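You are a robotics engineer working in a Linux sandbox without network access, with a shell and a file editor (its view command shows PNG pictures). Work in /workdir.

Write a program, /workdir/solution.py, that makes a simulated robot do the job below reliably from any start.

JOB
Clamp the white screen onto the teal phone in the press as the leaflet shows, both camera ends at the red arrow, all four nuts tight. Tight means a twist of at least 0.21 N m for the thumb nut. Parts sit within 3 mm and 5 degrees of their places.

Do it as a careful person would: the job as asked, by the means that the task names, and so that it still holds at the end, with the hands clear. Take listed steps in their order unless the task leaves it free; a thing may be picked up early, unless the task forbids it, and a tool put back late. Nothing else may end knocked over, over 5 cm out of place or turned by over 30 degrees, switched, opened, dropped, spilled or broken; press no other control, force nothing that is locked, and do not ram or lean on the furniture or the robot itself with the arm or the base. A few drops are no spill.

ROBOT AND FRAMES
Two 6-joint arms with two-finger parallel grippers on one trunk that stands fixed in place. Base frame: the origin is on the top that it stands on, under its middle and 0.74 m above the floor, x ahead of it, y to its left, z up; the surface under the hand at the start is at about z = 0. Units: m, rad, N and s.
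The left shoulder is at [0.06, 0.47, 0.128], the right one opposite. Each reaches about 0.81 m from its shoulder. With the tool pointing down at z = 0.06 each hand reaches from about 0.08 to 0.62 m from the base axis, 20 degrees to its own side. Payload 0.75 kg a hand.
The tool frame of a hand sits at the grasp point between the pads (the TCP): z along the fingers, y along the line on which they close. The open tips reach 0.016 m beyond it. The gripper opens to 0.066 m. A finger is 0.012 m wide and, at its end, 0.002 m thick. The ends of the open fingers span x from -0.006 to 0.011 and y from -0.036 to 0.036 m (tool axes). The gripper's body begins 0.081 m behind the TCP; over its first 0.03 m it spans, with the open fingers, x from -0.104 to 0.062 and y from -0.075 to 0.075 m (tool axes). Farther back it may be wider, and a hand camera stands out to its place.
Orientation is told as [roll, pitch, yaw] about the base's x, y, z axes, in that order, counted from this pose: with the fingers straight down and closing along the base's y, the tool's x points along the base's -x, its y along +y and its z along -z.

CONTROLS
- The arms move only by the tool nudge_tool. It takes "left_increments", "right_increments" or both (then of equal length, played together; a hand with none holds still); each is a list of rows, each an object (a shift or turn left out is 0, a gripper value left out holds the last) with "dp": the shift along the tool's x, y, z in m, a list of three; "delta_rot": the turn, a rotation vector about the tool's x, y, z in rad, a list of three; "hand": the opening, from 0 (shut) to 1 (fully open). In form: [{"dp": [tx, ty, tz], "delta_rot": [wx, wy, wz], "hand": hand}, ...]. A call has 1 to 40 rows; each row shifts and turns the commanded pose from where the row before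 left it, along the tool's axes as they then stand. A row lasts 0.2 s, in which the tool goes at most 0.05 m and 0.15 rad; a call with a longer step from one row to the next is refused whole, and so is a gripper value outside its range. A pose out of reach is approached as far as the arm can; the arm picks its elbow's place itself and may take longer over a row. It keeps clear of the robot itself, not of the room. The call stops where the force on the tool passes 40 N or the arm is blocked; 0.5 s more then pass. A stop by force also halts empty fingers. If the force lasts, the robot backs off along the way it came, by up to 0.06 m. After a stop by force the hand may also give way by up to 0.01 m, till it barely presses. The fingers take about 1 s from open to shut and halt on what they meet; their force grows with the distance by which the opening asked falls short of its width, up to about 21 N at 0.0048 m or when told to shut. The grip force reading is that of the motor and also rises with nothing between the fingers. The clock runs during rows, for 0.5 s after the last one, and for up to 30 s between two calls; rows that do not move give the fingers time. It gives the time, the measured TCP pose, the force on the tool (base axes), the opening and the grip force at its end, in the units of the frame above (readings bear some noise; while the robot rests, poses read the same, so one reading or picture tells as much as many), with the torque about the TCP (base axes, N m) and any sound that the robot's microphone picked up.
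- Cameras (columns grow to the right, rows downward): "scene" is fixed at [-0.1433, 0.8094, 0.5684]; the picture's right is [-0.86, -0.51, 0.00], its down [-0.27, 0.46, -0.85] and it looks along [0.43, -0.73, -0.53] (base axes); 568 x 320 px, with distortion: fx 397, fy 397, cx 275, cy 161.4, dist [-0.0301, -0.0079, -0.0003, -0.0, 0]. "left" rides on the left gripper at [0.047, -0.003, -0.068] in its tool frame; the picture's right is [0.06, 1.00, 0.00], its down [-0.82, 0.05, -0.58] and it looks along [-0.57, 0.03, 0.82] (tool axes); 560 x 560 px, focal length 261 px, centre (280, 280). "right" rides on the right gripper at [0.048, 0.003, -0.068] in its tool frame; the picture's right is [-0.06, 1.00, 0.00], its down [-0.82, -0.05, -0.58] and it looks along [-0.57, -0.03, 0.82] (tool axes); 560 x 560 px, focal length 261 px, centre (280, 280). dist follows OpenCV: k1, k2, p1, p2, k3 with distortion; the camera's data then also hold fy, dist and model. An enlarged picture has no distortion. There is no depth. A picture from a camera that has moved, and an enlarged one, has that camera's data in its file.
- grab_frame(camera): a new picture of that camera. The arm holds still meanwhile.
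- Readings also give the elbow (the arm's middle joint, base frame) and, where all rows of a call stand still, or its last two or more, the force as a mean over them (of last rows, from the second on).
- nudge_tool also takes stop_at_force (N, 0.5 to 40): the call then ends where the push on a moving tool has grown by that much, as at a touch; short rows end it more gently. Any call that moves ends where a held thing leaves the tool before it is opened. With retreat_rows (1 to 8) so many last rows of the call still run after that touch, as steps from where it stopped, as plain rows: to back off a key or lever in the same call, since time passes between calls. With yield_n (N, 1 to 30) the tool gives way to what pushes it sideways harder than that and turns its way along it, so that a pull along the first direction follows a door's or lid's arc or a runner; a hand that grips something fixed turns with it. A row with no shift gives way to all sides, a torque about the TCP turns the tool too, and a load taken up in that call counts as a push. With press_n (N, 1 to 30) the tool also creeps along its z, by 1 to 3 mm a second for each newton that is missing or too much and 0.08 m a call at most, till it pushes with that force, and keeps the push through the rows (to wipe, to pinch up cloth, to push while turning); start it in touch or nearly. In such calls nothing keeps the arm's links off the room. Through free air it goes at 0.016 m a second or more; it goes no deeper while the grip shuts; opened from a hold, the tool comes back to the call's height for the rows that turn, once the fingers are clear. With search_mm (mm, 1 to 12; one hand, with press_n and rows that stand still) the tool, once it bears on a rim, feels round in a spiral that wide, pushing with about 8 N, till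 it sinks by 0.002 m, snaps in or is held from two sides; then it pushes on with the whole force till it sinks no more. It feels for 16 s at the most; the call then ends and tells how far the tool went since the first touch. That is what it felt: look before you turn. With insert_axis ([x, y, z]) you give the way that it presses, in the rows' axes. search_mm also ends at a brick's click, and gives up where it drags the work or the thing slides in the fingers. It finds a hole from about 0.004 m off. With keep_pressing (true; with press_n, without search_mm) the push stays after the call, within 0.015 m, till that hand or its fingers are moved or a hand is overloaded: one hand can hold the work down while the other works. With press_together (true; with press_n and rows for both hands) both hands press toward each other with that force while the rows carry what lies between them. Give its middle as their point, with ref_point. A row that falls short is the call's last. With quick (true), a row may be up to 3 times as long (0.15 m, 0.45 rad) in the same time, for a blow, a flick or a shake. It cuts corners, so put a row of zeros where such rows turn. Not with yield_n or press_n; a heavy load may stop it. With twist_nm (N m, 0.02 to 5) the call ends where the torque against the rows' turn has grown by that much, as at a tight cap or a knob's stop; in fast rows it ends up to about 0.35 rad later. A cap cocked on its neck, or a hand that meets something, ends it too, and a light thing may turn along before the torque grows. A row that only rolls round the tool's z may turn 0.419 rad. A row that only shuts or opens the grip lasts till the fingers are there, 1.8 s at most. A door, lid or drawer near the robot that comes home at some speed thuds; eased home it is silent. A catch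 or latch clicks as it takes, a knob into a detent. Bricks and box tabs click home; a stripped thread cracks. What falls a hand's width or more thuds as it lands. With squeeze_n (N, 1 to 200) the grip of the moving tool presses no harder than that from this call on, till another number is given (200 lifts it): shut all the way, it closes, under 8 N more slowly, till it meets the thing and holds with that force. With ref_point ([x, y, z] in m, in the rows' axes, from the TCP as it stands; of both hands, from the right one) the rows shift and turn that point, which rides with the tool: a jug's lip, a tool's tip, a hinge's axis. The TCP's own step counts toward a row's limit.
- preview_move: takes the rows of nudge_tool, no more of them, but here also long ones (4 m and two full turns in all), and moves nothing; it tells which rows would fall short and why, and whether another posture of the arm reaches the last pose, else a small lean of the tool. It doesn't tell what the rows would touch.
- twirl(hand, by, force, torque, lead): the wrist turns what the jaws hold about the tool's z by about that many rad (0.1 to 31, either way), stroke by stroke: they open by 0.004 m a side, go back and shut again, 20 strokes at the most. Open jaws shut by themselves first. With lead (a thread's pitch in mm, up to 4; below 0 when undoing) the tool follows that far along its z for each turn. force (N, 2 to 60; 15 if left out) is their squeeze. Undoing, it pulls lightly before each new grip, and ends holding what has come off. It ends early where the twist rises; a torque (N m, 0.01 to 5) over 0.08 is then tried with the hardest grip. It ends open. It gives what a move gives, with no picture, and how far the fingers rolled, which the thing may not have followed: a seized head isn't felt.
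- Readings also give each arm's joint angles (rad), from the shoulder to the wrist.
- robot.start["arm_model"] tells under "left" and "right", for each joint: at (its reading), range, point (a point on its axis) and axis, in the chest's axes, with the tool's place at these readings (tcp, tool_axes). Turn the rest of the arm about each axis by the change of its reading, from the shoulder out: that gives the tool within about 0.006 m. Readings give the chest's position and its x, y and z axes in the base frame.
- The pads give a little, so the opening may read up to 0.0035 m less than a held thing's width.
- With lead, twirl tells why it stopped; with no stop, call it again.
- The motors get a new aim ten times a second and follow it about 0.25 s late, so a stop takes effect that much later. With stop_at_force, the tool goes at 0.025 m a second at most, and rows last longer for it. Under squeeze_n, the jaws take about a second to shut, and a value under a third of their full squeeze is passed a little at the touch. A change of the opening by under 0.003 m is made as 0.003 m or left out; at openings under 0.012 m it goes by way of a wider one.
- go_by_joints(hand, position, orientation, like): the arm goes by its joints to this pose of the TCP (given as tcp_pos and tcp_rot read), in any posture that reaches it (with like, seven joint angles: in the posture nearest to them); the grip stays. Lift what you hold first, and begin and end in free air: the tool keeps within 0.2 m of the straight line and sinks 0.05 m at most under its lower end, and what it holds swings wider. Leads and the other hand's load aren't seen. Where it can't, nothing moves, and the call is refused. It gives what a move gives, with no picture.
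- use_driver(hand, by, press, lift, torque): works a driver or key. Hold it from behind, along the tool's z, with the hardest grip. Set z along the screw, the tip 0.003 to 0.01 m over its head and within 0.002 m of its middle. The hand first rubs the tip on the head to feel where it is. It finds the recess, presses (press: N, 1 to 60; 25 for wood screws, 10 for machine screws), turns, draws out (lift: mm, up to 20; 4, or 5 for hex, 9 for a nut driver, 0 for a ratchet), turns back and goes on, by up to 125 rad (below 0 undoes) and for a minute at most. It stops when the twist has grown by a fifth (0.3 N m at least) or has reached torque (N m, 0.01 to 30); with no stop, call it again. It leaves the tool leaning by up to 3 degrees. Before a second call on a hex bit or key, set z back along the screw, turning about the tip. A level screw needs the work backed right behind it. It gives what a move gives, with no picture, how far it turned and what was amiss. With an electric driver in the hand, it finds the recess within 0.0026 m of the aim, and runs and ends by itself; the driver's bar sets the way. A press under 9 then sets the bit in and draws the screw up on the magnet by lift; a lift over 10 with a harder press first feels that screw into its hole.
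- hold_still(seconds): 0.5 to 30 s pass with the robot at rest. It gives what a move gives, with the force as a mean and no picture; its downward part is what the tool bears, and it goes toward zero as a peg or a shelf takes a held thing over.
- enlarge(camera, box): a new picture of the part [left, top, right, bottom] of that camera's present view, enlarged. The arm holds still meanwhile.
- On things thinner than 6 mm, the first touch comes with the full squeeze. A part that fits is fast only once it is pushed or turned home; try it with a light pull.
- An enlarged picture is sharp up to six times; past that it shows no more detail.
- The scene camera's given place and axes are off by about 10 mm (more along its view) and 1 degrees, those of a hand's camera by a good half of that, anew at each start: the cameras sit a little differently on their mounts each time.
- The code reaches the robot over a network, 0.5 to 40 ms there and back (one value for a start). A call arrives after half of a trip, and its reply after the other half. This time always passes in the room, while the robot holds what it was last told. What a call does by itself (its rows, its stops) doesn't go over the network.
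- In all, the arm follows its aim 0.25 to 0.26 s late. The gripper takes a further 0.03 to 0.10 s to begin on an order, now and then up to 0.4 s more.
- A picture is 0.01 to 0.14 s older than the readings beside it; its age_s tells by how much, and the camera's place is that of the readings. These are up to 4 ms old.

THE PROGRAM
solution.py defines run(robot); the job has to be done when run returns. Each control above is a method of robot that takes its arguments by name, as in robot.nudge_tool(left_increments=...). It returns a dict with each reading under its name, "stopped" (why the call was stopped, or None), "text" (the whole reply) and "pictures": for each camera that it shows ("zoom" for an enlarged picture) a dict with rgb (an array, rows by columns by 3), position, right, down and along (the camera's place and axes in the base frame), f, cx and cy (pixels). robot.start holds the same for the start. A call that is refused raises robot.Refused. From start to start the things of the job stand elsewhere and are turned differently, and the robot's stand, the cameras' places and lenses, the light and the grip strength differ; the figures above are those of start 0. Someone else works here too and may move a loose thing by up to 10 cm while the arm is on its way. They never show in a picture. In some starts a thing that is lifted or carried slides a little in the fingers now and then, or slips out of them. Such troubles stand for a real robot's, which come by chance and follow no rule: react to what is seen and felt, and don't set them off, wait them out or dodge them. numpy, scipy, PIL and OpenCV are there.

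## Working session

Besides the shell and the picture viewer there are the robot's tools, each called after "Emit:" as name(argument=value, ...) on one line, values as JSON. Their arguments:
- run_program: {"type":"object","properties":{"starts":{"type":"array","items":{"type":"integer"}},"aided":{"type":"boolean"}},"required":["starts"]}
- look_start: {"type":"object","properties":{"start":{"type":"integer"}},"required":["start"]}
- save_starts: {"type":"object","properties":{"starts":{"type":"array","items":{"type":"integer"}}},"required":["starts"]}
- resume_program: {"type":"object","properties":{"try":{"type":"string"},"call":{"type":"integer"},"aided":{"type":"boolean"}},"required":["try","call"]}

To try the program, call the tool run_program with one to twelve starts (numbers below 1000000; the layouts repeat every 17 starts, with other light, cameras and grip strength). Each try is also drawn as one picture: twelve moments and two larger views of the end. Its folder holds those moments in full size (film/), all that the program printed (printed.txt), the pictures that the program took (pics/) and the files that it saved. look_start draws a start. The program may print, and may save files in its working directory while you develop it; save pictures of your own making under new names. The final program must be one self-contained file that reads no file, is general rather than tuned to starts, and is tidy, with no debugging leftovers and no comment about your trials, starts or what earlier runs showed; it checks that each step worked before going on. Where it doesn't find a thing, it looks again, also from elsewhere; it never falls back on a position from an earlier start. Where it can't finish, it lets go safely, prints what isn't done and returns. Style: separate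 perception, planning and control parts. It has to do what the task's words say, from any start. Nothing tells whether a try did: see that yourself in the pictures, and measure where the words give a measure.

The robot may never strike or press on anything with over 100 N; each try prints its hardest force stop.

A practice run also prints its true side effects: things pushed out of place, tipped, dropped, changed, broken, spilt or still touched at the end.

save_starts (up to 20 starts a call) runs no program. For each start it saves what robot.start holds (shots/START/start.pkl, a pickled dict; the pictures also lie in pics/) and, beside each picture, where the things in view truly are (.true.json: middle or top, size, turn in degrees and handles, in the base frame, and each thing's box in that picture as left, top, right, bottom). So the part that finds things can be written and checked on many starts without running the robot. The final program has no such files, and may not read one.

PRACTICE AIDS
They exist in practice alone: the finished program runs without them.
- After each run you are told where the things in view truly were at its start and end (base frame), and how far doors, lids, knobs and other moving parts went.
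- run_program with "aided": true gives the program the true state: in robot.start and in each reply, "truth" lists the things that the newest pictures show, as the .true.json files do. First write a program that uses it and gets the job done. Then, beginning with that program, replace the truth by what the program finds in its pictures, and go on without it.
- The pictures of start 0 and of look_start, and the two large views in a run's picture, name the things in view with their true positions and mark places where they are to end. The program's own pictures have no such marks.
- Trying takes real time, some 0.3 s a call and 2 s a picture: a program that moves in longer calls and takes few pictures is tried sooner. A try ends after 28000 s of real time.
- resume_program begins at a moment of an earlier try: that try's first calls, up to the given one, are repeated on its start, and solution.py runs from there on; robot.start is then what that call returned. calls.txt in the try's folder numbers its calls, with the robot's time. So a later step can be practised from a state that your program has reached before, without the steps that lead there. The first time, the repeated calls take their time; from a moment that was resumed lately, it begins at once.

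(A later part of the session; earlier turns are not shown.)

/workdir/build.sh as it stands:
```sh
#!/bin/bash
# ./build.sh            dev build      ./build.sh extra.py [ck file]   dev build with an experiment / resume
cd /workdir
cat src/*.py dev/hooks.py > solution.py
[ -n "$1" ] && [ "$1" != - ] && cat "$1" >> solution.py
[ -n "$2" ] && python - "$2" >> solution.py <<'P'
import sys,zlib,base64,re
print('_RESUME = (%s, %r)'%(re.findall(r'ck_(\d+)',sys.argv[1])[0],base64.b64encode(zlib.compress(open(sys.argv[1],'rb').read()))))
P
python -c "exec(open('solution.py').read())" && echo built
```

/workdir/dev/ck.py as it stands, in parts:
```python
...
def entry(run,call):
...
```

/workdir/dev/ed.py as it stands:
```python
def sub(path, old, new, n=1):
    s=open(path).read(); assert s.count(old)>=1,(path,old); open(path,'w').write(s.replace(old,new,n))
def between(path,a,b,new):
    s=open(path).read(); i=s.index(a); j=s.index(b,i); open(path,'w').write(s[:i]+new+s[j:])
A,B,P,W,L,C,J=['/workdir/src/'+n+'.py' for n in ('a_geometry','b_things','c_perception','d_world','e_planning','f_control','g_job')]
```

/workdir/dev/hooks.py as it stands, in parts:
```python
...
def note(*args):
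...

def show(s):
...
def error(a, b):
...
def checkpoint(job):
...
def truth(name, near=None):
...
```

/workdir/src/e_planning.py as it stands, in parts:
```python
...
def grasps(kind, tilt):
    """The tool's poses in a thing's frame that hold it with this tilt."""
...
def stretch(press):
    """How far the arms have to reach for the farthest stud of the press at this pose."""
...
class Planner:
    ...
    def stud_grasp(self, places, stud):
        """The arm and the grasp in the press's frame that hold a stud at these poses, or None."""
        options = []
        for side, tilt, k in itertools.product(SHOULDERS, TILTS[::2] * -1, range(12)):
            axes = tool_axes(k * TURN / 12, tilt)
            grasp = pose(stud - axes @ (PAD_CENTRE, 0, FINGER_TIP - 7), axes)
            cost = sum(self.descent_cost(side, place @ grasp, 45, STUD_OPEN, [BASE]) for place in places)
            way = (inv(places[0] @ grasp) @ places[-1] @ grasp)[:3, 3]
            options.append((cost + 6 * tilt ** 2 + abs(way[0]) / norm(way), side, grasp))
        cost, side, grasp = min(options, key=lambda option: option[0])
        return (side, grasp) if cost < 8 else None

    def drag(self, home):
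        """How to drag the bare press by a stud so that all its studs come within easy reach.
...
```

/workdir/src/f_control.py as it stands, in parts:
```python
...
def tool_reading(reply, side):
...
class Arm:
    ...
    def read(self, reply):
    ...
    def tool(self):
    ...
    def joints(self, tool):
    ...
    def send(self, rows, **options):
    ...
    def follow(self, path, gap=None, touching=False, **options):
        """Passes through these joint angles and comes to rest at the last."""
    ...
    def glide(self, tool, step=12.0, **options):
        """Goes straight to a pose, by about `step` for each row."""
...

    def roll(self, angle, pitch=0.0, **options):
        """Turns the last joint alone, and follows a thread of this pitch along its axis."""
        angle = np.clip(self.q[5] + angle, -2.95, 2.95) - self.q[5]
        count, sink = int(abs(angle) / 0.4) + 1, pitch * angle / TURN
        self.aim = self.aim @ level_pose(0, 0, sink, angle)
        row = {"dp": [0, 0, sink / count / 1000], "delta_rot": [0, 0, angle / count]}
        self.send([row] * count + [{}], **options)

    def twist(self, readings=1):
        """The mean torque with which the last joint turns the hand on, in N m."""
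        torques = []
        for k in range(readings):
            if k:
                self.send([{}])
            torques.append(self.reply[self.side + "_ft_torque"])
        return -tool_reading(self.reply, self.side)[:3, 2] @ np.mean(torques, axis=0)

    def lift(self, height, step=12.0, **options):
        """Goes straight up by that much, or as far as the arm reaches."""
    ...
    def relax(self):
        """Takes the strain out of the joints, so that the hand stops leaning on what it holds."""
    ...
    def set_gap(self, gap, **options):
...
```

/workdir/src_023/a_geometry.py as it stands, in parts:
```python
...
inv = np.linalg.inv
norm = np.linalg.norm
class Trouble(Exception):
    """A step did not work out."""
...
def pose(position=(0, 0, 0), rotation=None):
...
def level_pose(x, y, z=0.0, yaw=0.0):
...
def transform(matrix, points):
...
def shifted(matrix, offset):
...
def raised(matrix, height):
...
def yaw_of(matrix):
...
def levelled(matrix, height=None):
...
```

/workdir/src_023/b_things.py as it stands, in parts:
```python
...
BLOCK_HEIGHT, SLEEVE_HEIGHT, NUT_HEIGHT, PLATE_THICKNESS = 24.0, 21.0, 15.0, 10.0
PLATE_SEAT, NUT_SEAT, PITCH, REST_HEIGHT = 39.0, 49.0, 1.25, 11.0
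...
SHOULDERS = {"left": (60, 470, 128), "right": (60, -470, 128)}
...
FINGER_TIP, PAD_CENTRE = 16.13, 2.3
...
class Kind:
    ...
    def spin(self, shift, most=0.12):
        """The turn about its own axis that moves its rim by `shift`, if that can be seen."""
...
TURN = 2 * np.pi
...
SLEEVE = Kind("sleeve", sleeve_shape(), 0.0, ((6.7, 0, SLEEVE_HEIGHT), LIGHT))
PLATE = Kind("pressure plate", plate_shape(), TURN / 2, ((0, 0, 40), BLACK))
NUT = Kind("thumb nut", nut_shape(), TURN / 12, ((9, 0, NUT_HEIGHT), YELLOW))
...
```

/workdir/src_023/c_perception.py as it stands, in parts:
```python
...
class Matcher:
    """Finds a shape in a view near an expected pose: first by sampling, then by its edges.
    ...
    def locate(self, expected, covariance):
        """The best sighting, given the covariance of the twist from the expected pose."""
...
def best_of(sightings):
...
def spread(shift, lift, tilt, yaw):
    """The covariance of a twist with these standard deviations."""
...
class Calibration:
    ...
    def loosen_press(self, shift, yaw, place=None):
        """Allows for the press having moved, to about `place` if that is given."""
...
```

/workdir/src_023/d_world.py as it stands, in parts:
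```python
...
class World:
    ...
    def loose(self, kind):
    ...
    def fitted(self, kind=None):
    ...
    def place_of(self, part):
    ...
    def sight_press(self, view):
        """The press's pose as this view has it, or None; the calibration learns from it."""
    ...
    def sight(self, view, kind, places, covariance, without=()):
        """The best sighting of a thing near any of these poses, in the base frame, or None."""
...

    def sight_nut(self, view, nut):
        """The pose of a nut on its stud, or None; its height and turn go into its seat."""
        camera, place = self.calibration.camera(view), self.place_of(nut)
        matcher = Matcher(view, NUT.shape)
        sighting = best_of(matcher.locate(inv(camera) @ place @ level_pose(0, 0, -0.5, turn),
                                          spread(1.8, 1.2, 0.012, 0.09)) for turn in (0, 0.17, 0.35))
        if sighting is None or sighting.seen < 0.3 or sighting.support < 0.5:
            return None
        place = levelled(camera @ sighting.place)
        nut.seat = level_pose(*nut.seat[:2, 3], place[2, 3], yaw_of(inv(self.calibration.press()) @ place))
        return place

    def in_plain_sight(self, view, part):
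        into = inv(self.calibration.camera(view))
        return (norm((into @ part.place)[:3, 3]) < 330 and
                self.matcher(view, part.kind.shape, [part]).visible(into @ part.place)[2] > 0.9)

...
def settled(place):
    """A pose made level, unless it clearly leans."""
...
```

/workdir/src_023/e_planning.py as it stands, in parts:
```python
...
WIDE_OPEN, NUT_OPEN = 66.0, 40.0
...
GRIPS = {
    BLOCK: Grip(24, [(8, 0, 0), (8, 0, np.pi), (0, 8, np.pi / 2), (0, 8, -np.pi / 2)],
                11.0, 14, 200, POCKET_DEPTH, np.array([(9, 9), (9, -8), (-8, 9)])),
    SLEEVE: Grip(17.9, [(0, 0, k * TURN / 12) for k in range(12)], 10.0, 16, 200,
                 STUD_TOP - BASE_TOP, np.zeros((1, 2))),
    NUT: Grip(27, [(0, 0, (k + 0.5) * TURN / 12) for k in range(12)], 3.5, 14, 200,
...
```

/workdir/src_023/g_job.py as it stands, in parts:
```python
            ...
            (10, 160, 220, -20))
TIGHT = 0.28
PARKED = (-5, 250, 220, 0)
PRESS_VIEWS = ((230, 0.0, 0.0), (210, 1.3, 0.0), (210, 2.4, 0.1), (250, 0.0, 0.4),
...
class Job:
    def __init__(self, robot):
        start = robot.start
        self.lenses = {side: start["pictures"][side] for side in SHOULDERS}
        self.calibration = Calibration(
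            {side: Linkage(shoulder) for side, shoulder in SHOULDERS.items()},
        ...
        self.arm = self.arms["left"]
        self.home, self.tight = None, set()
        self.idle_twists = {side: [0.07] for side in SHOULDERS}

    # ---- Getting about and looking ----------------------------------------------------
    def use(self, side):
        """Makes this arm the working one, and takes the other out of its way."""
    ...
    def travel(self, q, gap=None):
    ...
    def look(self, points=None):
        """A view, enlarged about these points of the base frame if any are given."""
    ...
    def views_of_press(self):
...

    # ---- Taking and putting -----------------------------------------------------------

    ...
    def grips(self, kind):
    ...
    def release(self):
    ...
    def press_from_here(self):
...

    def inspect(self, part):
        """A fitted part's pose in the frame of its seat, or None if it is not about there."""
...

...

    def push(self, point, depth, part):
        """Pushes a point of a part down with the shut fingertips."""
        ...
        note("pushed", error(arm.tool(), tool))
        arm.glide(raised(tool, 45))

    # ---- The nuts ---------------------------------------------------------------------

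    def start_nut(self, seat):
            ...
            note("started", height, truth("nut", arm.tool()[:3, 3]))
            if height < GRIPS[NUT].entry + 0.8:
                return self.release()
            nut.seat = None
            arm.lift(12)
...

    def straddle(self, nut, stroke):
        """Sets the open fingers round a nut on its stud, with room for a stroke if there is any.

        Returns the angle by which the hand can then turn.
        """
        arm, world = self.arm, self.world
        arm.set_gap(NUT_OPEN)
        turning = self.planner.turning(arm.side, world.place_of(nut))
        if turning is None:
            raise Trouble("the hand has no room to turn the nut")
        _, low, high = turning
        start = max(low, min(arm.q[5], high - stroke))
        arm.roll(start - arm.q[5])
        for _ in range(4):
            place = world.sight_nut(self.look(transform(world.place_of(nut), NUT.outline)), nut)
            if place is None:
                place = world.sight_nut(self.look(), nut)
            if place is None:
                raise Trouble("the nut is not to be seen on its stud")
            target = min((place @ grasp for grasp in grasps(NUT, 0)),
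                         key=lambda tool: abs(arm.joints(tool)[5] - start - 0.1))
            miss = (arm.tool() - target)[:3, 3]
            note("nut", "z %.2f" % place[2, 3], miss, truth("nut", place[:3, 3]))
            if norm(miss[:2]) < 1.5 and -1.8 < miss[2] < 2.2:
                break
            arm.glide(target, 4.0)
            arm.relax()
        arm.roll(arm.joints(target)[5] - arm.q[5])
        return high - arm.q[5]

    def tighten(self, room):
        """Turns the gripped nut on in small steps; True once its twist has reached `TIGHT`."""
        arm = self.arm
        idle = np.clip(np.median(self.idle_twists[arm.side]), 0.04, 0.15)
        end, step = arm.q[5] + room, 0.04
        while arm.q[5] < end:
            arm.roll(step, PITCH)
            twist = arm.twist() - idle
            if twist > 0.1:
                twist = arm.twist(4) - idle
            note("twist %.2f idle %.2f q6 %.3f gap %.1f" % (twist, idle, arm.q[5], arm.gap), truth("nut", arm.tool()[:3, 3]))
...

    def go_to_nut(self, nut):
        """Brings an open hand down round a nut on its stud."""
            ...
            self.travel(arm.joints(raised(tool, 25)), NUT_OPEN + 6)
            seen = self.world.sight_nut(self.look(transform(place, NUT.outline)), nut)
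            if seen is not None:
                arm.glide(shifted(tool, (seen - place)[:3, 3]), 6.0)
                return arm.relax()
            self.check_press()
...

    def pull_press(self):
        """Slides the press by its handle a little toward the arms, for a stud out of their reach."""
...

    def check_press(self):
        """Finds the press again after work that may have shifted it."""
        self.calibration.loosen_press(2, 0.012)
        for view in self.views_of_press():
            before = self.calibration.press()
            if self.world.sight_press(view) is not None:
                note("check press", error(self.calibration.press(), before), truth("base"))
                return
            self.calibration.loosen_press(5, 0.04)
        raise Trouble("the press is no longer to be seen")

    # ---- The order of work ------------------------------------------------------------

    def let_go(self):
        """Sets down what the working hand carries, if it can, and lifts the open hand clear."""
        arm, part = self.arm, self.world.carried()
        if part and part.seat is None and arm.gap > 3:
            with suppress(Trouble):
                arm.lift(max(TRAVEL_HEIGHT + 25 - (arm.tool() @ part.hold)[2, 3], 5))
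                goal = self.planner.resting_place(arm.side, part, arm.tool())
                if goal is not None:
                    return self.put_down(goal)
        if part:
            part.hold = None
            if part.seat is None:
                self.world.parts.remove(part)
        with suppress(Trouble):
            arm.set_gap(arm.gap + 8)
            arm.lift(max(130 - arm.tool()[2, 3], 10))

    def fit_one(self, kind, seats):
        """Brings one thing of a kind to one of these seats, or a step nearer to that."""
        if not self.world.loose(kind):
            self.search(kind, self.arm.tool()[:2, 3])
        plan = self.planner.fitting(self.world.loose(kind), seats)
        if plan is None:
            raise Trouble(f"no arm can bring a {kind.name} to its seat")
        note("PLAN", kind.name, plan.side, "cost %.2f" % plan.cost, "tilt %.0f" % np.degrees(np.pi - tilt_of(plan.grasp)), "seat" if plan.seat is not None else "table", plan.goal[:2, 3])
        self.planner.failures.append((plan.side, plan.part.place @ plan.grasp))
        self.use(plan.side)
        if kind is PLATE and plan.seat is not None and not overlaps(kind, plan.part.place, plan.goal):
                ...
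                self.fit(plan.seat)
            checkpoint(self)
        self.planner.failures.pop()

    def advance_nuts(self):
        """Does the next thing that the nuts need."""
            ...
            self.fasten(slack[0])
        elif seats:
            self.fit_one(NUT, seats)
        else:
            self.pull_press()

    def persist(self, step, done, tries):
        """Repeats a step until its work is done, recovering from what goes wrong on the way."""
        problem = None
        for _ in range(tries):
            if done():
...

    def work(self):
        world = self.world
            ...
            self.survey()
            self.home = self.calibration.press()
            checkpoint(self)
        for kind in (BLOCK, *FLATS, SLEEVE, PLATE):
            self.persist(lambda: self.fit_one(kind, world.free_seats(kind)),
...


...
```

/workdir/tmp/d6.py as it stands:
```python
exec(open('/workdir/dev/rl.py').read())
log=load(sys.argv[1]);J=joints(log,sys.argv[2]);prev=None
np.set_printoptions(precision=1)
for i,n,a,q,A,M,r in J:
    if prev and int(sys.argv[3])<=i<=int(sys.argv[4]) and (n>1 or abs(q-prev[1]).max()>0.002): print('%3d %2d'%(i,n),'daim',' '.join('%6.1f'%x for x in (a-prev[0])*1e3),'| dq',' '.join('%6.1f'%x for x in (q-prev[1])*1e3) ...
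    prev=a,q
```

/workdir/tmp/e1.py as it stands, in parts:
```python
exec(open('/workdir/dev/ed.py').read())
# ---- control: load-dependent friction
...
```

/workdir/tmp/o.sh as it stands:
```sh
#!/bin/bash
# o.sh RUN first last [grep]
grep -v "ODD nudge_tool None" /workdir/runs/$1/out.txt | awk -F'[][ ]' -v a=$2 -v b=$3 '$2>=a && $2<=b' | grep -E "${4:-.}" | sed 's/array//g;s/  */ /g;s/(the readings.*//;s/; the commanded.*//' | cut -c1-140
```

```bash
cd /workdir && cat > tmp/e2.py <<'E'
exec(open('/workdir/dev/ed.py').read())
sub(J,'TIGHT = 0.28\n','''# Readings of the wrist's twist, which hold up to 0.07 N m of the joint's own friction.
SNUG, TIGHT, TIGHT_AIM = 0.18, 0.31, 0.40
''')
sub(J,'''        self.home, self.tight = None, set()
        self.idle_twists = {side: [0.07] for side in SHOULDERS}
''','''        self.snug, self.tight = set(), set()
''')
# ---- dragging
between(J,'    def pull_press(self):','    def check_press','')
sub(J,'''    # ---- Taking and putting''','''    def check_press(self):
        """Finds the press again after work that may have shifted it."""
        self.calibration.loosen_press(2, 0.012)
        for view in self.views_of_press():
            before = self.calibration.press()
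            if self.world.sight_press(view) is not None:
                note("check press", error(self.calibration.press(), before), truth("base"))
                return
            self.calibration.loosen_press(5, 0.04)
        raise Trouble("the press is no longer to be seen")

    def drag_press(self, side, grasp, places):
        """Takes the bare press by a stud and draws it through these poses."""
        arm = self.use(side)
        self.travel(arm.joints(raised(places[0] @ grasp, 45)), STUD_OPEN)
        arm.glide(self.press_from_here() @ grasp, 6.0)
        arm.set_gap(0, squeeze_n=200)
        with suppress(Stopped):
            arm.follow([arm.joints(place @ grasp) for place in places[1:]], touching=True)
            goal = places[-1] @ grasp
            note("dragged", error(arm.tool(), goal), arm.gap, arm.reply[side + "_wrist_force"])
            arm.glide(shifted(goal, 0.7 * (goal - arm.tool())[:3, 3] * (1, 1, 0)), 3.0, touching=True)
            note("dragged", error(arm.tool(), goal), arm.gap, arm.reply[side + "_wrist_force"])
        arm.relax()
        arm.set_gap(STUD_OPEN)
        self.calibration.loosen_press(4, 0.07, min(
            places, key=lambda place: norm((place @ grasp - arm.tool())[:2, 3])))
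        arm.lift(45)
        self.check_press()

    def draw_in_press(self):
        """Slides the press a little toward the arms while one of its studs is hard to reach."""
        home = self.calibration.press()
        for _ in range(3):
            plan = stretch(self.calibration.press()) > EASY_REACH and self.planner.drag(home)
            note("stretch", stretch(self.calibration.press()), error(self.calibration.press(), home), plan and (plan[0], len(plan[2])))
            if not plan:
                return
            self.drag_press(*plan)

    # ---- Taking and putting''')
between(J,'''    def check_press(self):
        """Finds the press again after work that may have shifted it."""
        self.calibration.loosen_press(2, 0.012)
        for view in self.views_of_press():
            before = self.calibration.press()
            if self.world.sight_press(view) is not None:
                note("check press", error(self.calibration.press(), before), truth("base"))
                return
            self.calibration.loosen_press(5, 0.04)
        raise Trouble("the press is no longer to be seen")

    # ---- The order''','    # ---- The order of work','')
# ---- inspection
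between(J,'    def inspect(self, part):','    def push(self, point','''    def inspections(self, part):
        """Yields a fitted part's pose in the frame of its seat, as one view after another has it."""
        world, kind = self.world, part.kind
        here = [] if kind is PLATE else [self.look()]
        for view in itertools.islice(itertools.chain(here, self.views_of_press()), 4):
            press = self.calibration.press() if kind is PLATE else world.sight_press(view)
            if press is None:
                self.calibration.loosen_press(3, 0.03)
                continue
            seat = press @ part.seat
            sighting = world.sight(view, kind, [seat], spread(1, 1, 0.015, kind.spin(1)), [part])
            if sighting is None or sighting.support < 0.8:
                heights = np.linspace(0, GRIPS[kind].entry, 3)
                sighting = best_of([sighting, world.sight(
                    view, kind, [raised(seat, height) for height in heights],
                    spread(2.5, 2.5, min(0.15, 5 / kind.radius), kind.spin(3)), [part])])
            note("RESULT", kind.name, show(sighting), sighting and error(sighting.place, seat))
            if sighting:
                yield inv(seat) @ sighting.place

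    def settle(self, part):
        """Pushes a fitted part home where it stands proud; one that is out of its seat is loose."""
        kind, grip = part.kind, GRIPS[part.kind]
        spots = np.c_[grip.pushes, np.full(len(grip.pushes), PLATE_THICKNESS if kind is PLATE else kind.height)]
        for pushes in range(4):
            offset = None
            for offset in itertools.islice(self.inspections(part), 2):
                proud = (transform(offset, spots) - spots)[:, 2]
                astray = norm(offset[:2, 3]) > 2.8 or kind.period and abs(yaw_of(offset)) > 0.08
                if not astray and proud.max() < (7 if kind is SLEEVE else 2.2):
                    return
            if offset is None:
                self.world.parts.remove(part)
                raise Trouble(f"the {kind.name} is not to be seen in its seat")
            place = self.world.place_of(part) @ offset
            if astray or pushes == 3 or kind is SLEEVE or kind is PLATE and proud.min() > grip.entry - 4:
                break
            self.push(transform(place, spots[proud.argmax()]), proud.max(), part)
        part.place, part.seat = settled(place), None
        raise Trouble(f"the {kind.name} is not in its seat")

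''')
sub(J,'''        arm.glide(raised(tool, 45))
''','''        arm.glide(raised(tool, 45))
        arm.set_gap(WIDE_OPEN)
''')
# ---- nuts
between(J,'    def straddle(self, nut, stroke):','    def go_to_nut','''    def straddle(self, nut, stroke):
        """Sets the open fingers round a nut on its stud, with room for a stroke if there is any.

        A snug nut is taken with the middle of the pads, any other on the hand's axis. Returns
        the angle by which the hand can then turn.
        """
        arm, world = self.arm, self.world
        arm.set_gap(NUT_OPEN)
        turning = self.planner.turning(arm.side, world.place_of(nut))
        if turning is None:
            raise Trouble("the hand has no room to turn the nut")
        _, low, high = turning
        start = max(low, min(arm.q[5], high - stroke))
        astray = (nut.place - arm.tool())[:3, 3] * (1, 1, 0)
        if norm(astray) > 4:
            arm.glide(shifted(arm.tool(), astray), 4.0)
        arm.roll(start - arm.q[5])
        setback = pose((-PAD_CENTRE, 0, 1) if nut in self.snug else (0, 0, 0))
        for _ in range(4):
            if not any(world.sight_nut(self.look(points), nut)
                       for points in (transform(nut.place, NUT.outline), None)):
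                raise Trouble("the nut is not to be seen on its stud")
            target = min((nut.place @ grasp @ setback for grasp in grasps(NUT, 0)),
                         key=lambda tool: abs(arm.joints(tool)[5] - start - 0.1))
            miss = (arm.tool() - target)[:3, 3]
            note("nut", "z %.2f" % nut.place[2, 3], miss, truth("nut", nut.place[:3, 3]))
            if norm(miss[:2]) < 1.5 and -1.8 < miss[2] < 2.0:
                break
            arm.glide(target, 4.0)
            arm.relax()
        arm.roll(arm.joints(target)[5] - arm.q[5])
        return high - arm.q[5]

    def tighten(self, room):
        """Turns the gripped nut on in steps until it is tight or the pads slip on it.

        Returns the highest twist that lasted over two steps.
        """
        arm = self.arm
        end, step, narrowest, twists, most = arm.q[5] + room, 0.04, arm.gap, [0.0], 0.0
        while arm.q[5] < end and most < TIGHT_AIM and arm.gap < narrowest + 0.75:
            arm.roll(step, PITCH)
            if not self.grips(NUT):
                raise Trouble("the nut has slipped from the fingers")
            twists.append(arm.twist())
            most, narrowest = max(most, np.mean(twists[-2:])), min(narrowest, arm.gap)
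            step = 0.035 if twists[-1] > SNUG else min(1.5 * step, 0.13)
            if most > SNUG:
                end = min(end, arm.q[5] + 1.0)
            note("twist %.2f idle 0 q6 %.3f gap %.1f" % (twists[-1], arm.q[5], arm.gap), truth("nut", arm.tool()[:3, 3]))
        return most

    def fasten(self, nut):
        """Spins a started nut down with a light grip, and tightens it with the hardest."""
        arm = self.arm

        def free_turn():
            return 0 if nut in self.snug else max(nut.seat[2, 3] - NUT_SEAT - 0.6, 0) / PITCH * TURN
        for _ in range(20):
            room = self.straddle(nut, 2.0 if nut in self.snug else free_turn() + 3.5)
            spinning = free_turn() > 1
            arm.set_gap(0, squeeze_n=11 if spinning else 200)
            if not self.grips(NUT):
                raise Trouble("the fingers did not close on the nut")
            if spinning:
                with suppress(Stopped):
                    arm.roll(min(room, free_turn()), PITCH, twist_nm=0.1)
                continue
            twist = self.tighten(room)
            arm.relax()
            note("TWIST", twist)
            if twist > SNUG:
                self.snug.add(nut)
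            if twist >= TIGHT:
                self.tight.add(nut)
                arm.set_gap(NUT_OPEN)
                arm.lift(25)
                return self.check_press()
        raise Trouble("the nut does not get tight")

''')
sub(J,'''            seen = self.world.sight_nut(self.look(transform(place, NUT.outline)), nut)
            if seen is not None:
                arm.glide(shifted(tool, (seen - place)[:3, 3]), 6.0)
''','''            if self.world.sight_nut(self.look(transform(place, NUT.outline)), nut):
                arm.glide(shifted(tool, (nut.place - place)[:3, 3]), 6.0)
''')
sub(J,'''            if height < GRIPS[NUT].entry + 0.8:
                return self.release()''','''            if height < GRIPS[NUT].entry + 0.8:
                nut.place = levelled(arm.tool() @ nut.hold)
                return self.release()''')
between(W,'    def sight_nut(self, view, nut):','    def in_plain_sight','''    def sight_nut(self, view, nut):
        """Measures the place of a nut on its stud, and its height and turn there; False if unseen."""
        camera, place = self.calibration.camera(view), self.place_of(nut)
        matcher = Matcher(view, NUT.shape)
        sighting = best_of(matcher.locate(inv(camera) @ place @ level_pose(0, 0, -0.5, turn),
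                                          spread(1.8, 1.2, 0.012, 0.09)) for turn in (0, 0.17, 0.35))
        if sighting is None or sighting.seen < 0.3 or sighting.support < 0.5:
            return False
        nut.place = levelled(camera @ sighting.place)
        nut.seat = level_pose(*nut.seat[:2, 3], nut.place[2, 3],
                              yaw_of(inv(self.calibration.press()) @ nut.place))
        return True

''')
sub(J,'''        elif seats:
            self.fit_one(NUT, seats)
        else:
            self.pull_press()
''','''        elif seats:
            self.fit_one(NUT, seats)
        else:
            raise Trouble("a stud is out of both arms' reach")
''')
between(J,'        problem = None\n','    def work(self):','''        misses = 0
        for _ in range(tries):
            if done():
                return
            try:
                step()
                misses = 0
            except Trouble as trouble:
                note("TROUBLE", trouble)
                misses += 1
                if misses == 6:
                    raise
                self.let_go()
        if not done():
            raise Trouble("the work does not get on")

''')
sub(J,'''            self.home = self.calibration.press()
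            checkpoint(self)
''','''            checkpoint(self)
        if not world.fitted():
            self.draw_in_press()
''')
sub(C,'''    def twist(self, readings=1):
        """The mean torque with which the last joint turns the hand on, in N m."""
        torques = []
        for k in range(readings):
            if k:
                self.send([{}])
            torques.append(self.reply[self.side + "_ft_torque"])
        return -tool_reading(self.reply, self.side)[:3, 2] @ np.mean(torques, axis=0)
''','''    def twist(self):
        """The torque with which the last joint turns the hand on, in N m."""
        return -tool_reading(self.reply, self.side)[:3, 2] @ self.reply[self.side + "_ft_torque"]
''')
E
python tmp/e2.py && grep -n "def " src/g_job.py | awk '{print $3}' | cut -d'(' -f1 | tr '\n' ' ' && cat > dev/g1.py <<'E'


def _main(job):
    job.snug = set()
    for arm in job.arms.values():
        arm.read(arm.robot.start)
    job.draw_in_press()
    for view in itertools.islice(job.views_of_press(), 3):
        note(error(job.world.sight_press(view), job.calibration.press()), job.calibration.press()[:2, 3], np.degrees(yaw_of(job.calibration.press())), truth("base"))
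E
./build.sh dev/g1.py runs/023_start16/ck_60.pkl; sed -n 58,62p runs/023_start16/calls.txt; head -5 runs/023_start16/out.txt
```

```text
__init__ use park travel look views_of views_of_press survey search check_press drag_press draw_in_press take grips check_hold release put_down press_from_here line_up lay_in slide_in height fit inspections settle push start_nut straddle tighten fasten free_turn go_to_nut let_go fit_one advance_nuts persist work  built
58 99.2 s nudge_tool
59 99.9 s nudge_tool
60 99.9 s grab_frame
61 104.2 s nudge_tool
62 110.3 s nudge_tool
[60 100s] checkpoint
[60 100s] PLAN corner block right cost 0.05 tilt 0 seat [338.5  -28.73]
[70 122s] take corner block at [168.78  22.1   -0.36] err [-0.61 -0.7  -1.24 -0.34  0.03  0.15]
[74 126s] hold [ 0.29 -0.02 -0.54  0.09 -0.1   0.06] gap 23.2 
[77 132s] hold [ 0.04  0.01 -0.08 -0.04 -0.02  0.01] gap 23.2 
```

```bash
cd /workdir && sed -i '/for arm in job.arms.values():/,+1d' dev/g1.py && cat dev/g1.py && ./build.sh dev/g1.py runs/023_start16/ck_60.pkl
```

```text
def _main(job):
    job.snug = set()
    job.draw_in_press()
    for view in itertools.islice(job.views_of_press(), 3):
        note(error(job.world.sight_press(view), job.calibration.press()), job.calibration.press()[:2, 3], np.degrees(yaw_of(job.calibration.press())), truth("base"))
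built
```

Emit:
resume_program(try="023_start16", call=60, aided=true)

```text
start 16: the program ran to its end; ended at 178 s after 49 calls; force stops 0; side effects: none; picture: runs/025_start16/film.png
truly, at the start (base frame, m): press base middle [0.398, 0.0, 0.028], turned -2.0 degrees; silicone pad middle [0.252, 0.345, 0.013], turned -98.0 degrees; teal phone body middle [0.273, 0.494, 0.014], turned -98.0 degrees; screen bezel middle [0.339, 0.333, 0.012], turned -98.0 degrees; white touch screen middle [0.36, 0.481, 0.012], turned -98.0 degrees; yellow cushion middle [0.426, 0.32, 0.014], turned -98.0 degrees; corner block middle [0.336, 0.103, 0.012], turned -42.0 degrees; spacer sleeve middle [0.132, -0.268, 0.011], turned 81.0 degrees; corner block middle [0.337, -0.228, 0.012], turned 103.0 degrees; spacer sleeve middle [0.219, 0.207, 0.011], turned 8.0 degrees; corner block middle [0.274, 0.156, 0.012], turned 2.0 degrees; spacer sleeve middle [0.335, -0.145, 0.011], turned 178.0 degrees; corner block middle [0.169, 0.025, 0.012], turned -87.0 degrees; spacer sleeve middle [0.107, -0.126, 0.011], turned -142.0 degrees; pressure plate middle [0.441, -0.25, 0.02], turned -87.0 degrees; thumb nut middle [0.187, 0.088, 0.008], turned 163.0 degrees
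truly, at the end (base frame, m): press base middle [0.366, -0.003, 0.028], turned 3.0 degrees; silicone pad middle [0.252, 0.345, 0.013], turned -98.0 degrees; teal phone body middle [0.273, 0.494, 0.014], turned -98.0 degrees; screen bezel middle [0.339, 0.333, 0.012], turned -98.0 degrees; white touch screen middle [0.36, 0.481, 0.012], turned -98.0 degrees; yellow cushion middle [0.426, 0.32, 0.014], turned -98.0 degrees; corner block middle [0.336, 0.103, 0.012], turned -42.0 degrees; spacer sleeve middle [0.132, -0.268, 0.011], turned 81.0 degrees; corner block middle [0.337, -0.228, 0.012], turned 103.0 degrees; spacer sleeve middle [0.219, 0.207, 0.011], turned 8.0 degrees; corner block middle [0.274, 0.156, 0.012], turned 2.0 degrees; spacer sleeve middle [0.335, -0.145, 0.011], turned 178.0 degrees; corner block middle [0.169, 0.025, 0.012], turned -87.0 degrees; spacer sleeve middle [0.107, -0.126, 0.011], turned -142.0 degrees; pressure plate middle [0.441, -0.25, 0.02], turned -87.0 degrees; thumb nut middle [0.187, 0.088, 0.008], turned 163.0 degrees
```

```bash
cd /workdir && tmp/o.sh 025_start16 0 999; python tmp/p.py 025_start16 left 61 109 | cut -c1-200; python tmp/p.py 025_start16 right 61 109 | cut -c1-200
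```

```text
[60 0s] stretch 609.06 [0. 0. 0. 0. 0. 0.] ('left', 14)
[63 105s] press [ 0.05 -0.08 0.07 0.13 -0.03 0.03]
[66 112s] dragged [25.19 20.75 -4.9 0.71 -1.56 2.82] 7.8 [31.1, -8.3, -7.0]
[67 117s] dragged [17.06 17.98 -3.72 1.41 -1.43 3.95] 8.1 [19.0, 10.4, -6.9]
[73 124s] check press [ 6.92 11.33 0. 0. 0. 5.09] [(([374., 6., 28.]), 9.0, 0, [0.0, 0.056])]
[73 124s] stretch 596.81 [-23.76 6.58 0. 0. 0. 11.37] ('right', 8)
[77 134s] press [-0.15 -0.04 -0.31 -0.03 -0.11 0.03]
[80 139s] dragged [12.09 -8.94 -4.32 0.06 -0.77 -1.3 ] 7.8 [28.4, 16.1, 0.2]
[81 142s] dragged [ 10.61 -10.67 -4.04 -0.55 -0.68 -2.63] 7.8 [23.9, 7.0, -1.9]
[87 149s] check press [ 9.1 -6.28 0. 0. 0. -1.21] [(([366., -3., 28.]), 3.0, 0, [0.0, 0.056])]
[87 149s] stretch 581.9 [-31.79 -2.71 0. 0. 0. 4.46] ('right', 5)
[90 153s] press [-0.23 0.02 -0.21 0.04 -0.06 -0.04]
[93 158s] dragged [12.23 -8.88 -0.14 -0.79 -0.93 -0.99] 7.8 [-2.9, -26.0, 1.6]
[94 161s] dragged [13.46 -6.43 -1.14 -1.28 -1.35 -1.82] 8.1 [-2.3, -34.6, 3.3]
[100 167s] check press [-0.09 -0.16 0. 0. 0. 0.1 ] [(([366., -3., 28.]), 3.0, 0, [0.0, 0.056])]
[103 169s] [-0.13 -0.05 -0.28 -0.02 0.05 -0.03] [366.14 -9.3 ] 1.56 [(([366., -3., 28.]), 3.0, 0, [0.0, 0.056])]
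[106 174s] [ 0.17 0.94 0.74 0.06 -0.05 0.11] [366.3 -8.54] 1.66 [(([366., -3., 28.]), 3.0, 0, [0.0, 0.056])]
[109 178s] [ 0.02 -0.14 0.11 -0.05 -0. -0.12] [366.32 -8.58] 1.62 [(([366., -3., 28.]), 3.0, 0, [0.0, 0.056])]
[109 178s] end; real 59 s, cpu 5 sTraceback (most recent call last):
  File "/workdir/tmp/p.py", line 3, in <module>
    run,side,a,b=sys.argv[1],sys.argv[2],int(sys.argv[3]),int(sys.argv[4]);job=job_before(run,a);prev=None
                                                                               ~~~~~~~~~~^^^^^^^
  File "<string>", line 19, in job_before
ValueError: max() iterable argument is empty
Traceback (most recent call last):
  File "/workdir/tmp/p.py", line 3, in <module>
    run,side,a,b=sys.argv[1],sys.argv[2],int(sys.argv[3]),int(sys.argv[4]);job=job_before(run,a);prev=None
                                                                               ~~~~~~~~~~^^^^^^^
  File "<string>", line 19, in job_before
ValueError: max() iterable argument is empty
```

```bash
cd /workdir && cp runs/023_start16/ck_60.pkl runs/025_start16/ && python tmp/p.py 025_start16 left 63 70 all | cut -c1-200; python tmp/p.py 025_start16 right 76 97 all | cut -c1-200; python tmp/d6.py 025_start16 left 3 9;  python tmp/d6.py 025_start16 right 17 36; grep -c . runs/025_start16/printed.txt; python - <<'E'
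exec(open('/workdir/dev/ck.py').read())
print(entry('025_start16',66)[2]['text'])
E
```

```text
64 8 [486.3  35.9  36.6] tilt [ -1.1 -16.8] yaw 87 bend 0.59 gap 30.0 [4.0, -3.7, 5.8] (array([398.,   0.]), -2.0)
65 2 [486.4  36.   36.1] tilt [ -1.1 -16.7] yaw 87 bend 0.59 gap 7.8 [-6.9, 6.8, 3.8] (array([398.,   0.]), -2.0)
66 14 [459.9  63.2  36.2] tilt [  4.3 -16.7] yaw 99 bend 1.02 gap 7.8 [31.1, -8.3, -7.0] (array([381.,   9.]), 8.0)
67 20 [451.7  60.4  37.3] tilt [  4.5 -16. ] yaw 100 bend 1.04 gap 8.1 [19.0, 10.4, -6.9] (array([374.,   6.]), 9.0)
68 3 [451.8  59.5  37.4] tilt [  4.5 -16. ] yaw 100 bend 1.03 gap 7.8 [0.8, -2.5, -2.5] (array([374.,   6.]), 9.0)
69 2 [451.9  59.5  37.4] tilt [  4.5 -16. ] yaw 100 bend 1.03 gap 30.0 [-0.3, 0.4, -1.2] (array([374.,   6.]), 9.0)
70 5 [452.2  60.   81.3] tilt [  4.7 -15.9] yaw 100 bend 0.97 gap 30.0 [-0.2, 0.7, -7.5] (array([374.,   6.]), 9.0)
76 1 [465.5 -33.6  73.9] tilt [-2.8 16.2] yaw -81 bend 0.60 gap 30.0 [-17.9, -16.4, -3.2] (array([374.,   6.]), 9.0)
78 7 [465.4 -34.9  35.9] tilt [-2.9 16.9] yaw -82 bend 0.70 gap 29.7 [2.9, 3.1, 6.5] (array([374.,   6.]), 9.0)
79 2 [465.7 -35.4  36.1] tilt [-3.2 17.1] yaw -82 bend 0.70 gap 7.8 [1.1, 0.1, 8.7] (array([374.,   6.]), 9.0)
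80 8 [453.8 -56.2  36.4] tilt [ 0.6 17.7] yaw -89 bend 0.97 gap 7.8 [28.4, 16.1, 0.2] (array([367.,  -2.]), 3.0)
81 10 [452.3 -57.9  36.7] tilt [ 0.9 17.2] yaw -91 bend 0.98 gap 7.8 [23.9, 7.0, -1.9] (array([366.,  -3.]), 3.0)
82 2 [452.3 -58.3  36.4] tilt [ 0.9 17.2] yaw -91 bend 0.98 gap 7.8 [9.4, 7.1, 0.7] (array([366.,  -3.]), 3.0)
83 2 [452.1 -58.4  36.2] tilt [ 0.9 17.2] yaw -91 bend 0.98 gap 30.0 [8.7, 7.0, 0.8] (array([366.,  -3.]), 3.0)
84 5 [452.2 -59.8  78.3] tilt [ 0.8 16.7] yaw -91 bend 0.91 gap 30.0 [4.8, 3.6, -5.4] (array([366.,  -3.]), 3.0)
85 11 [335.3 -42.4 162.5] tilt [-0.  -0.2] yaw -122 bend 0.78 gap 65.9 [-0.9, -0.8, -7.4] (array([366.,  -3.]), 3.0)
86 1 [335.  -41.8 164.1] tilt [ 0.1 -0.2] yaw -122 bend 0.77 gap 65.9 [2.0, 3.0, -4.4] (array([366.,  -3.]), 3.0)
88 6 [279.3  35.   85.6] tilt [3.5 5. ] yaw -119 bend 0.84 gap 30.0 [2.0, 3.1, 5.3] (array([366.,  -3.]), 3.0)
89 1 [279.   35.   85.1] tilt [3.5 5. ] yaw -119 bend 0.85 gap 30.0 [1.8, 2.9, 4.2] (array([366.,  -3.]), 3.0)
91 9 [279.4  36.1  41.2] tilt [2.7 5.1] yaw -118 bend 0.92 gap 30.0 [-0.4, 3.0, 4.8] (array([366.,  -3.]), 3.0)
92 2 [278.8  36.4  40.7] tilt [2.7 5.2] yaw -118 bend 0.92 gap 7.8 [-1.1, 0.2, 8.2] (array([366.,  -3.]), 3.0)
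93 5 [278.7  37.   40.6] tilt [4.  4.4] yaw -120 bend 0.91 gap 7.8 [-2.9, -26.0, 1.6] (array([366.,  -3.]), 3.0)
94 10 [280.   39.4  39.6] tilt [4.4 3.9] yaw -121 bend 0.88 gap 8.1 [-2.3, -34.6, 3.3] (array([366.,  -3.]), 3.0)
95 2 [280.2  39.1  39.6] tilt [4.4 3.8] yaw -121 bend 0.88 gap 8.1 [0.4, -0.2, -1.2] (array([366.,  -3.]), 3.0)
96 2 [280.3  39.9  37. ] tilt [4.5 4.3] yaw -121 bend 0.89 gap 30.0 [6.3, 14.6, 0.8] (array([366.,  -3.]), 3.0)
97 5 [280.3  39.3  80.7] tilt [4.7 4.2] yaw -121 bend 0.81 gap 30.0 [-0.4, -1.3, -8.4] (array([366.,  -3.]), 3.0)
  4  8 daim  -10.6   14.8  137.0   10.0 -135.7   29.7 | dq   -6.9   14.9  121.7   13.1 -131.4   26.4 | lead  -0.4  -7.8  29.9  -3.4 -21.6  13.0 | [-1.9  0.8 -4.3] [4.0, -3.7, 5.8]
  5  2 daim    0.0    0.0    0.0    0.0    0.0    0.0 | dq   -0.1    2.5   -3.8    1.5    3.1    1.9 | lead  -0.3 -10.3  33.7  -4.8 -24.7  11.0 | [-2.   0.7 -3.9] [-6.9, 6.8, 3.8]
  6 14 daim  -66.9 -266.6  417.1   23.8 -248.0 -197.5 | dq  -18.3 -231.2  435.8   48.1 -279.5 -193.5 | lead -48.9 -45.7  15.0 -29.1   6.8   6.9 | [-24.3 -21.7  21.5] [31.1, -8.3, -7.0]
  7 20 daim  -44.2   -6.5   11.9    6.2   -6.7  -47.3 | dq  -19.1  -12.6   16.4   20.1   -1.4  -47.2 | lead -74.0 -39.6  10.5 -43.1   1.6   6.9 | [-35.4 -33.3  20.1] [19.0, 10.4, -6.9]
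  8  3 daim   75.9   21.1    0.6   39.8  -14.3   -1.7 | dq   -0.8    2.8   -5.5   -0.5    3.3   -3.9 | lead   2.7 -21.3  16.6  -2.8 -16.0   9.1 | [1.1 0.8 7.2] [0.8, -2.5, -2.5]
  9  2 daim    0.0    0.0    0.0    0.0    0.0    0.0 | dq    0.1    0.3   -0.5   -0.0    0.2    0.1 | lead   2.5 -21.5  17.1  -2.8 -16.3   9.0 | [1.  0.8 7.2] [-0.3, 0.4, -1.2]
 18  7 daim   -8.0   11.2  125.2   24.7 -126.6  -42.5 | dq   -5.2   12.4  106.9   22.4 -121.1  -38.0 | lead  -3.8  -1.3  12.8  29.1  -8.4 -15.9 | [-2.2  1.5 -1.3] [2.9, 3.1, 6.5]
 19  2 daim    0.0    0.0    0.0    0.0    0.0    0.0 | dq   -3.4    1.2   -2.0    7.7    3.6   -7.7 | lead  -0.3  -2.5  14.7  21.4 -12.0  -8.3 | [-2.6  2.  -1.6] [1.1, 0.1, 8.7]
 20  8 daim   23.7 -186.2  259.6  -12.2 -151.9  109.1 | dq   -0.3 -144.9  270.7  -19.9 -180.8  105.3 | lead  23.7 -43.8   3.6  29.2  16.9  -4.5 | [-14.2  12.7  25. ] [28.4, 16.1, 0.2]
 21 10 daim   19.8   -7.2   12.2    2.2   -2.3   19.1 | dq    3.7   -7.4   10.3  -14.2   -1.8   32.3 | lead  39.8 -43.5   5.5  45.6  16.3 -17.7 | [-23.2  20.5  25. ] [23.9, 7.0, -1.9]
 22  2 daim  -41.9   26.2   -3.0  -17.8  -17.5    3.3 | dq   -0.6   -0.5    2.0    0.7   -1.0    0.5 | lead  -1.4 -16.8   0.5  27.1  -0.1 -14.9 | [-1.   3.8 11. ] [9.4, 7.1, 0.7]
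 23  2 daim    0.0    0.0    0.0    0.0    0.0    0.0 | dq    0.1   -0.6    1.7    0.2   -1.1   -0.3 | lead  -1.5 -16.3  -1.3  26.9   1.0 -14.5 | [-0.8  3.9 11.2] [8.7, 7.0, 0.8]
 24  5 daim   -3.1  -68.4  -75.8  -18.2  115.9   38.1 | dq   -1.1  -41.5  -71.9  -18.6  116.6   39.2 | lead  -3.5 -43.2  -5.1  27.3   0.3 -15.7 | [ 0.3  3.8 28.2] [4.8, 3.6, -5.4]
 25 11 daim  265.0 -103.7 -140.5 -246.6  440.4  888.1 | dq  264.5 -101.5 -137.8 -234.1  443.7  873.8 | lead  -3.1 -45.5  -7.8  14.8  -2.9  -1.4 | [-1.3  0.4 26.2] [-0.9, -0.8, -7.4]
 26  1 daim    0.0    0.0    0.0    0.0    0.0    0.0 | dq    1.8   -0.3   -4.8   -2.0    3.0    2.0 | lead  -4.9 -45.1  -3.0  16.8  -5.9  -3.4 | [-1.  -0.1 24.6] [2.0, 3.0, -4.4]
 28  6 daim  171.7  152.0   77.4  -14.8 -290.9  102.7 | dq  169.1  109.7   74.5  -20.2 -290.4  110.6 | lead  -2.2  -2.8  -0.0  22.2  -6.3 -11.3 | [-2.2  2.5  2. ] [2.0, 3.1, 5.3]
 29  1 daim    0.0    0.0    0.0    0.0    0.0    0.0 | dq    0.6   -0.3    2.2   -0.4   -2.1    2.6 | lead  -2.9  -2.5  -2.3  22.6  -4.3 -13.9 | [-1.9  2.5  2.5] [1.8, 2.9, 4.2]
 31  9 daim   -4.8   37.8   85.3   13.1 -124.6  -12.1 | dq   -4.7   44.4   68.9   15.0 -110.0  -14.8 | lead  -3.0  -9.1  14.1  20.7 -18.9 -11.1 | [-1.5  1.5  1.4] [-0.4, 3.0, 4.8]
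 32  2 daim    0.0    0.0    0.0    0.0    0.0    0.0 | dq    0.9   -0.1    2.1    1.1   -3.0   -0.7 | lead  -3.9  -9.0  12.0  19.6 -15.8 -10.4 | [-0.9  1.2  1.9] [-1.1, 0.2, 8.2]
 33  5 daim   35.6   16.5  -45.4  -13.6   16.9   58.0 | dq   10.2    5.0   -8.8  -28.9    7.8   54.3 | lead  21.5   2.5 -24.6  35.0  -6.7  -6.7 | [-14.3  14.1   7.1] [-2.9, -26.0, 1.6]
 34 10 daim   19.2   10.9  -20.6    3.0    9.8   20.1 | dq    3.9   16.6  -27.2  -12.4   16.5   20.9 | lead  36.9  -3.3 -18.1  50.3 -13.4  -7.5 | [-25.3  18.1   8.6] [-2.3, -34.6, 3.3]
 35  2 daim  -38.1  -24.3   18.8  -32.1    1.0   -0.8 | dq   -0.7    0.7   -1.5    0.4    2.8   -0.7 | lead  -0.5 -28.4   2.3  17.8 -15.2  -7.6 | [-1.   5.4 15.9] [0.4, -0.2, -1.2]
 36  2 daim    0.0    0.0    0.0    0.0    0.0    0.0 | dq    0.1   -1.4   12.0    0.5  -19.8    0.2 | lead  -0.6 -27.0  -9.7  17.3   4.6  -7.8 | [-1.2  4.6 18.4] [6.3, 14.6, 0.8]
0
time: 112.5
left_tcp_pos: [0.4615, 0.0747, 0.0361]
left_tcp_rot: [0.002, -0.29, -1.424]
left_wrist_force: [31.1, -8.3, -7.0]
left_ft_torque: [0.11, 0.5, -0.02]
left_finger_gap: 0.0078
left_gripper_force: 21.6
left_joint angles: [0.712, 0.679, 0.0, 1.22, 0.216, 1.031, -0.805]
left_elbow: [0.238, 0.317, 0.3241]
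right_tcp_pos: [0.3042, -0.4945, 0.2212]
right_tcp_rot: [0.031, -0.003, -0.094]
right_wrist_force: [2.7, -0.1, 1.1]
right_ft_torque: [-0.01, -0.04, 0.04]
right_finger_gap: 0.0659
right_gripper_force: 0.1
right_joint angles: [-0.124, -0.377, 0.0, 1.974, 0.031, 1.543, -0.033]
right_elbow: [0.0061, -0.4629, 0.4291]
left joints allow a turn about the tool's z of: [2.269, -3.84]
chest position: [0.0001, -0.0001, 0.128]
chest axes: [[1.0, 0.0, 0.0], [0.0, 1.0, 0.0], [0.0, 0.0, 1.0]]
```

```bash
cd /workdir && cat > tmp/e3.py <<'E'
exec(open('/workdir/dev/ed.py').read())
sub(C,'''    def roll(self, angle''','''    def haul(self, tools):
        """Takes the hand through these poses against a load, aiming farther ahead while it lags."""
        ahead = np.zeros(3)
        for tool in (*tools, *[tools[-1]] * 12):
            self.follow([self.joints(shifted(tool, ahead))], touching=True)
            lag = (tool - self.tool())[:3, 3]
            note("haul", lag, ahead, self.reply[self.side + "_wrist_force"], truth("base"))
            if tool is tools[-1] and norm(lag[:2]) < 2:
                return
            ahead += lag * min(0.5, 4 / norm(lag))

    def roll(self, angle''')
between(J,'''            arm.follow([arm.joints(place @ grasp) for place in places[1:]]''','        arm.relax()','''            arm.haul([place @ grasp for place in places[1:]])
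''')
sub(L,'''            way = (inv(places[0] @ grasp) @ places[-1] @ grasp)[:3, 3]
            options.append((cost + 6 * tilt ** 2 + abs(way[0]) / norm(way), side, grasp))
''','''            first, last = places[0] @ grasp, places[-1] @ grasp
            way, outward = (last - first)[:3, 3], (first[:3, 3] - SHOULDERS[side]) / 450
            cost += (abs(way @ first[:3, 0]) + abs(way @ outward) * norm(outward) ** 3) / norm(way)
            options.append((cost + 6 * tilt ** 2, side, grasp))
''')
sub(L,'''        """The arm and the grasp in the press's frame that hold a stud at these poses, or None."""''','''        """The arm and the grasp in the press's frame that hold a stud at these poses, or None.

        It is best drawn by the face of a pad, and across the arm rather than along it.
        """''')
E
python tmp/e3.py && python tmp/dr.py && ./build.sh dev/g1.py runs/023_start16/ck_60.pkl
```

```text
4 stretch 589 -> 547 right steps 10 move [-9.03 34.59  0.    0.    0.    6.18] grip [ 440.35 -154.1    40.63] tilt 0 way [ 0.04 40.3   0.  ] room 20 26 0.6s 15
12 stretch 607 -> 548 left steps 13 move [-26.99 -30.91   0.     0.     0.   -10.99] grip [364.92 -35.45  40.91] tilt 12 way [-10.46 -50.85   2.22] room 11 45 0.7s 15
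13 stretch 592 -> 560 right steps 9 move [-21.96  27.65   0.     0.     0.    -2.42] grip [ 497.47 -115.99   40.82] tilt 6 way [ 6.22 35.41 -0.65] room 38 17 0.6s 15
16 stretch 603 -> 571 left steps 12 move [-42.1  -10.49   0.     0.     0.     7.07] grip [485.68  43.65  40.89] tilt 18 way [ -1.63 -48.1    0.53] room 20 34 0.5s 15
7 stretch 569 -> 548 right steps 5 move [-4.54 12.47  0.    0.    0.    5.16] grip [384.05 -85.58  40.63] tilt 0 way [ 1.82 20.17  0.  ] room 19 26 0.6s 15
14 stretch 567 -> 548 left steps 7 move [-15.13  -1.88   0.     0.     0.     8.1 ] grip [399.56  14.56  40.82] tilt 6 way [  4.   -27.56  -0.42] room 10 8 0.8s 15
built
```

Emit:
resume_program(try="023_start16", call=60, aided=true)

```text
start 16: the program ran to its end; ended at 193 s after 68 calls; force stops 0; side effects: none; picture: runs/026_start16/film.png
truly, at the start (base frame, m): press base middle [0.398, 0.0, 0.028], turned -2.0 degrees; silicone pad middle [0.252, 0.345, 0.013], turned -98.0 degrees; teal phone body middle [0.273, 0.494, 0.014], turned -98.0 degrees; screen bezel middle [0.339, 0.333, 0.012], turned -98.0 degrees; white touch screen middle [0.36, 0.481, 0.012], turned -98.0 degrees; yellow cushion middle [0.426, 0.32, 0.014], turned -98.0 degrees; corner block middle [0.336, 0.103, 0.012], turned -42.0 degrees; spacer sleeve middle [0.132, -0.268, 0.011], turned 81.0 degrees; corner block middle [0.337, -0.228, 0.012], turned 103.0 degrees; spacer sleeve middle [0.219, 0.207, 0.011], turned 8.0 degrees; corner block middle [0.274, 0.156, 0.012], turned 2.0 degrees; spacer sleeve middle [0.335, -0.145, 0.011], turned 178.0 degrees; corner block middle [0.169, 0.025, 0.012], turned -87.0 degrees; spacer sleeve middle [0.107, -0.126, 0.011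], turned -142.0 degrees; pressure plate middle [0.441, -0.25, 0.02], turned -87.0 degrees; thumb nut middle [0.187, 0.088, 0.008], turned 163.0 degrees
truly, at the end (base frame, m): press base middle [0.356, -0.005, 0.028], turned 5.0 degrees; silicone pad middle [0.252, 0.345, 0.013], turned -98.0 degrees; teal phone body middle [0.273, 0.494, 0.014], turned -98.0 degrees; screen bezel middle [0.339, 0.333, 0.012], turned -98.0 degrees; white touch screen middle [0.36, 0.481, 0.012], turned -98.0 degrees; yellow cushion middle [0.426, 0.32, 0.014], turned -98.0 degrees; corner block middle [0.336, 0.103, 0.012], turned -42.0 degrees; spacer sleeve middle [0.132, -0.268, 0.011], turned 81.0 degrees; corner block middle [0.337, -0.228, 0.012], turned 103.0 degrees; spacer sleeve middle [0.219, 0.207, 0.011], turned 8.0 degrees; corner block middle [0.274, 0.156, 0.012], turned 2.0 degrees; spacer sleeve middle [0.335, -0.145, 0.011], turned 178.0 degrees; corner block middle [0.169, 0.025, 0.012], turned -87.0 degrees; spacer sleeve middle [0.107, -0.126, 0.011], turned -142.0 degrees; pressure plate middle [0.441, -0.25, 0.02], turned -87.0 degrees; thumb nut middle [0.187, 0.088, 0.008], turned 163.0 degrees
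```

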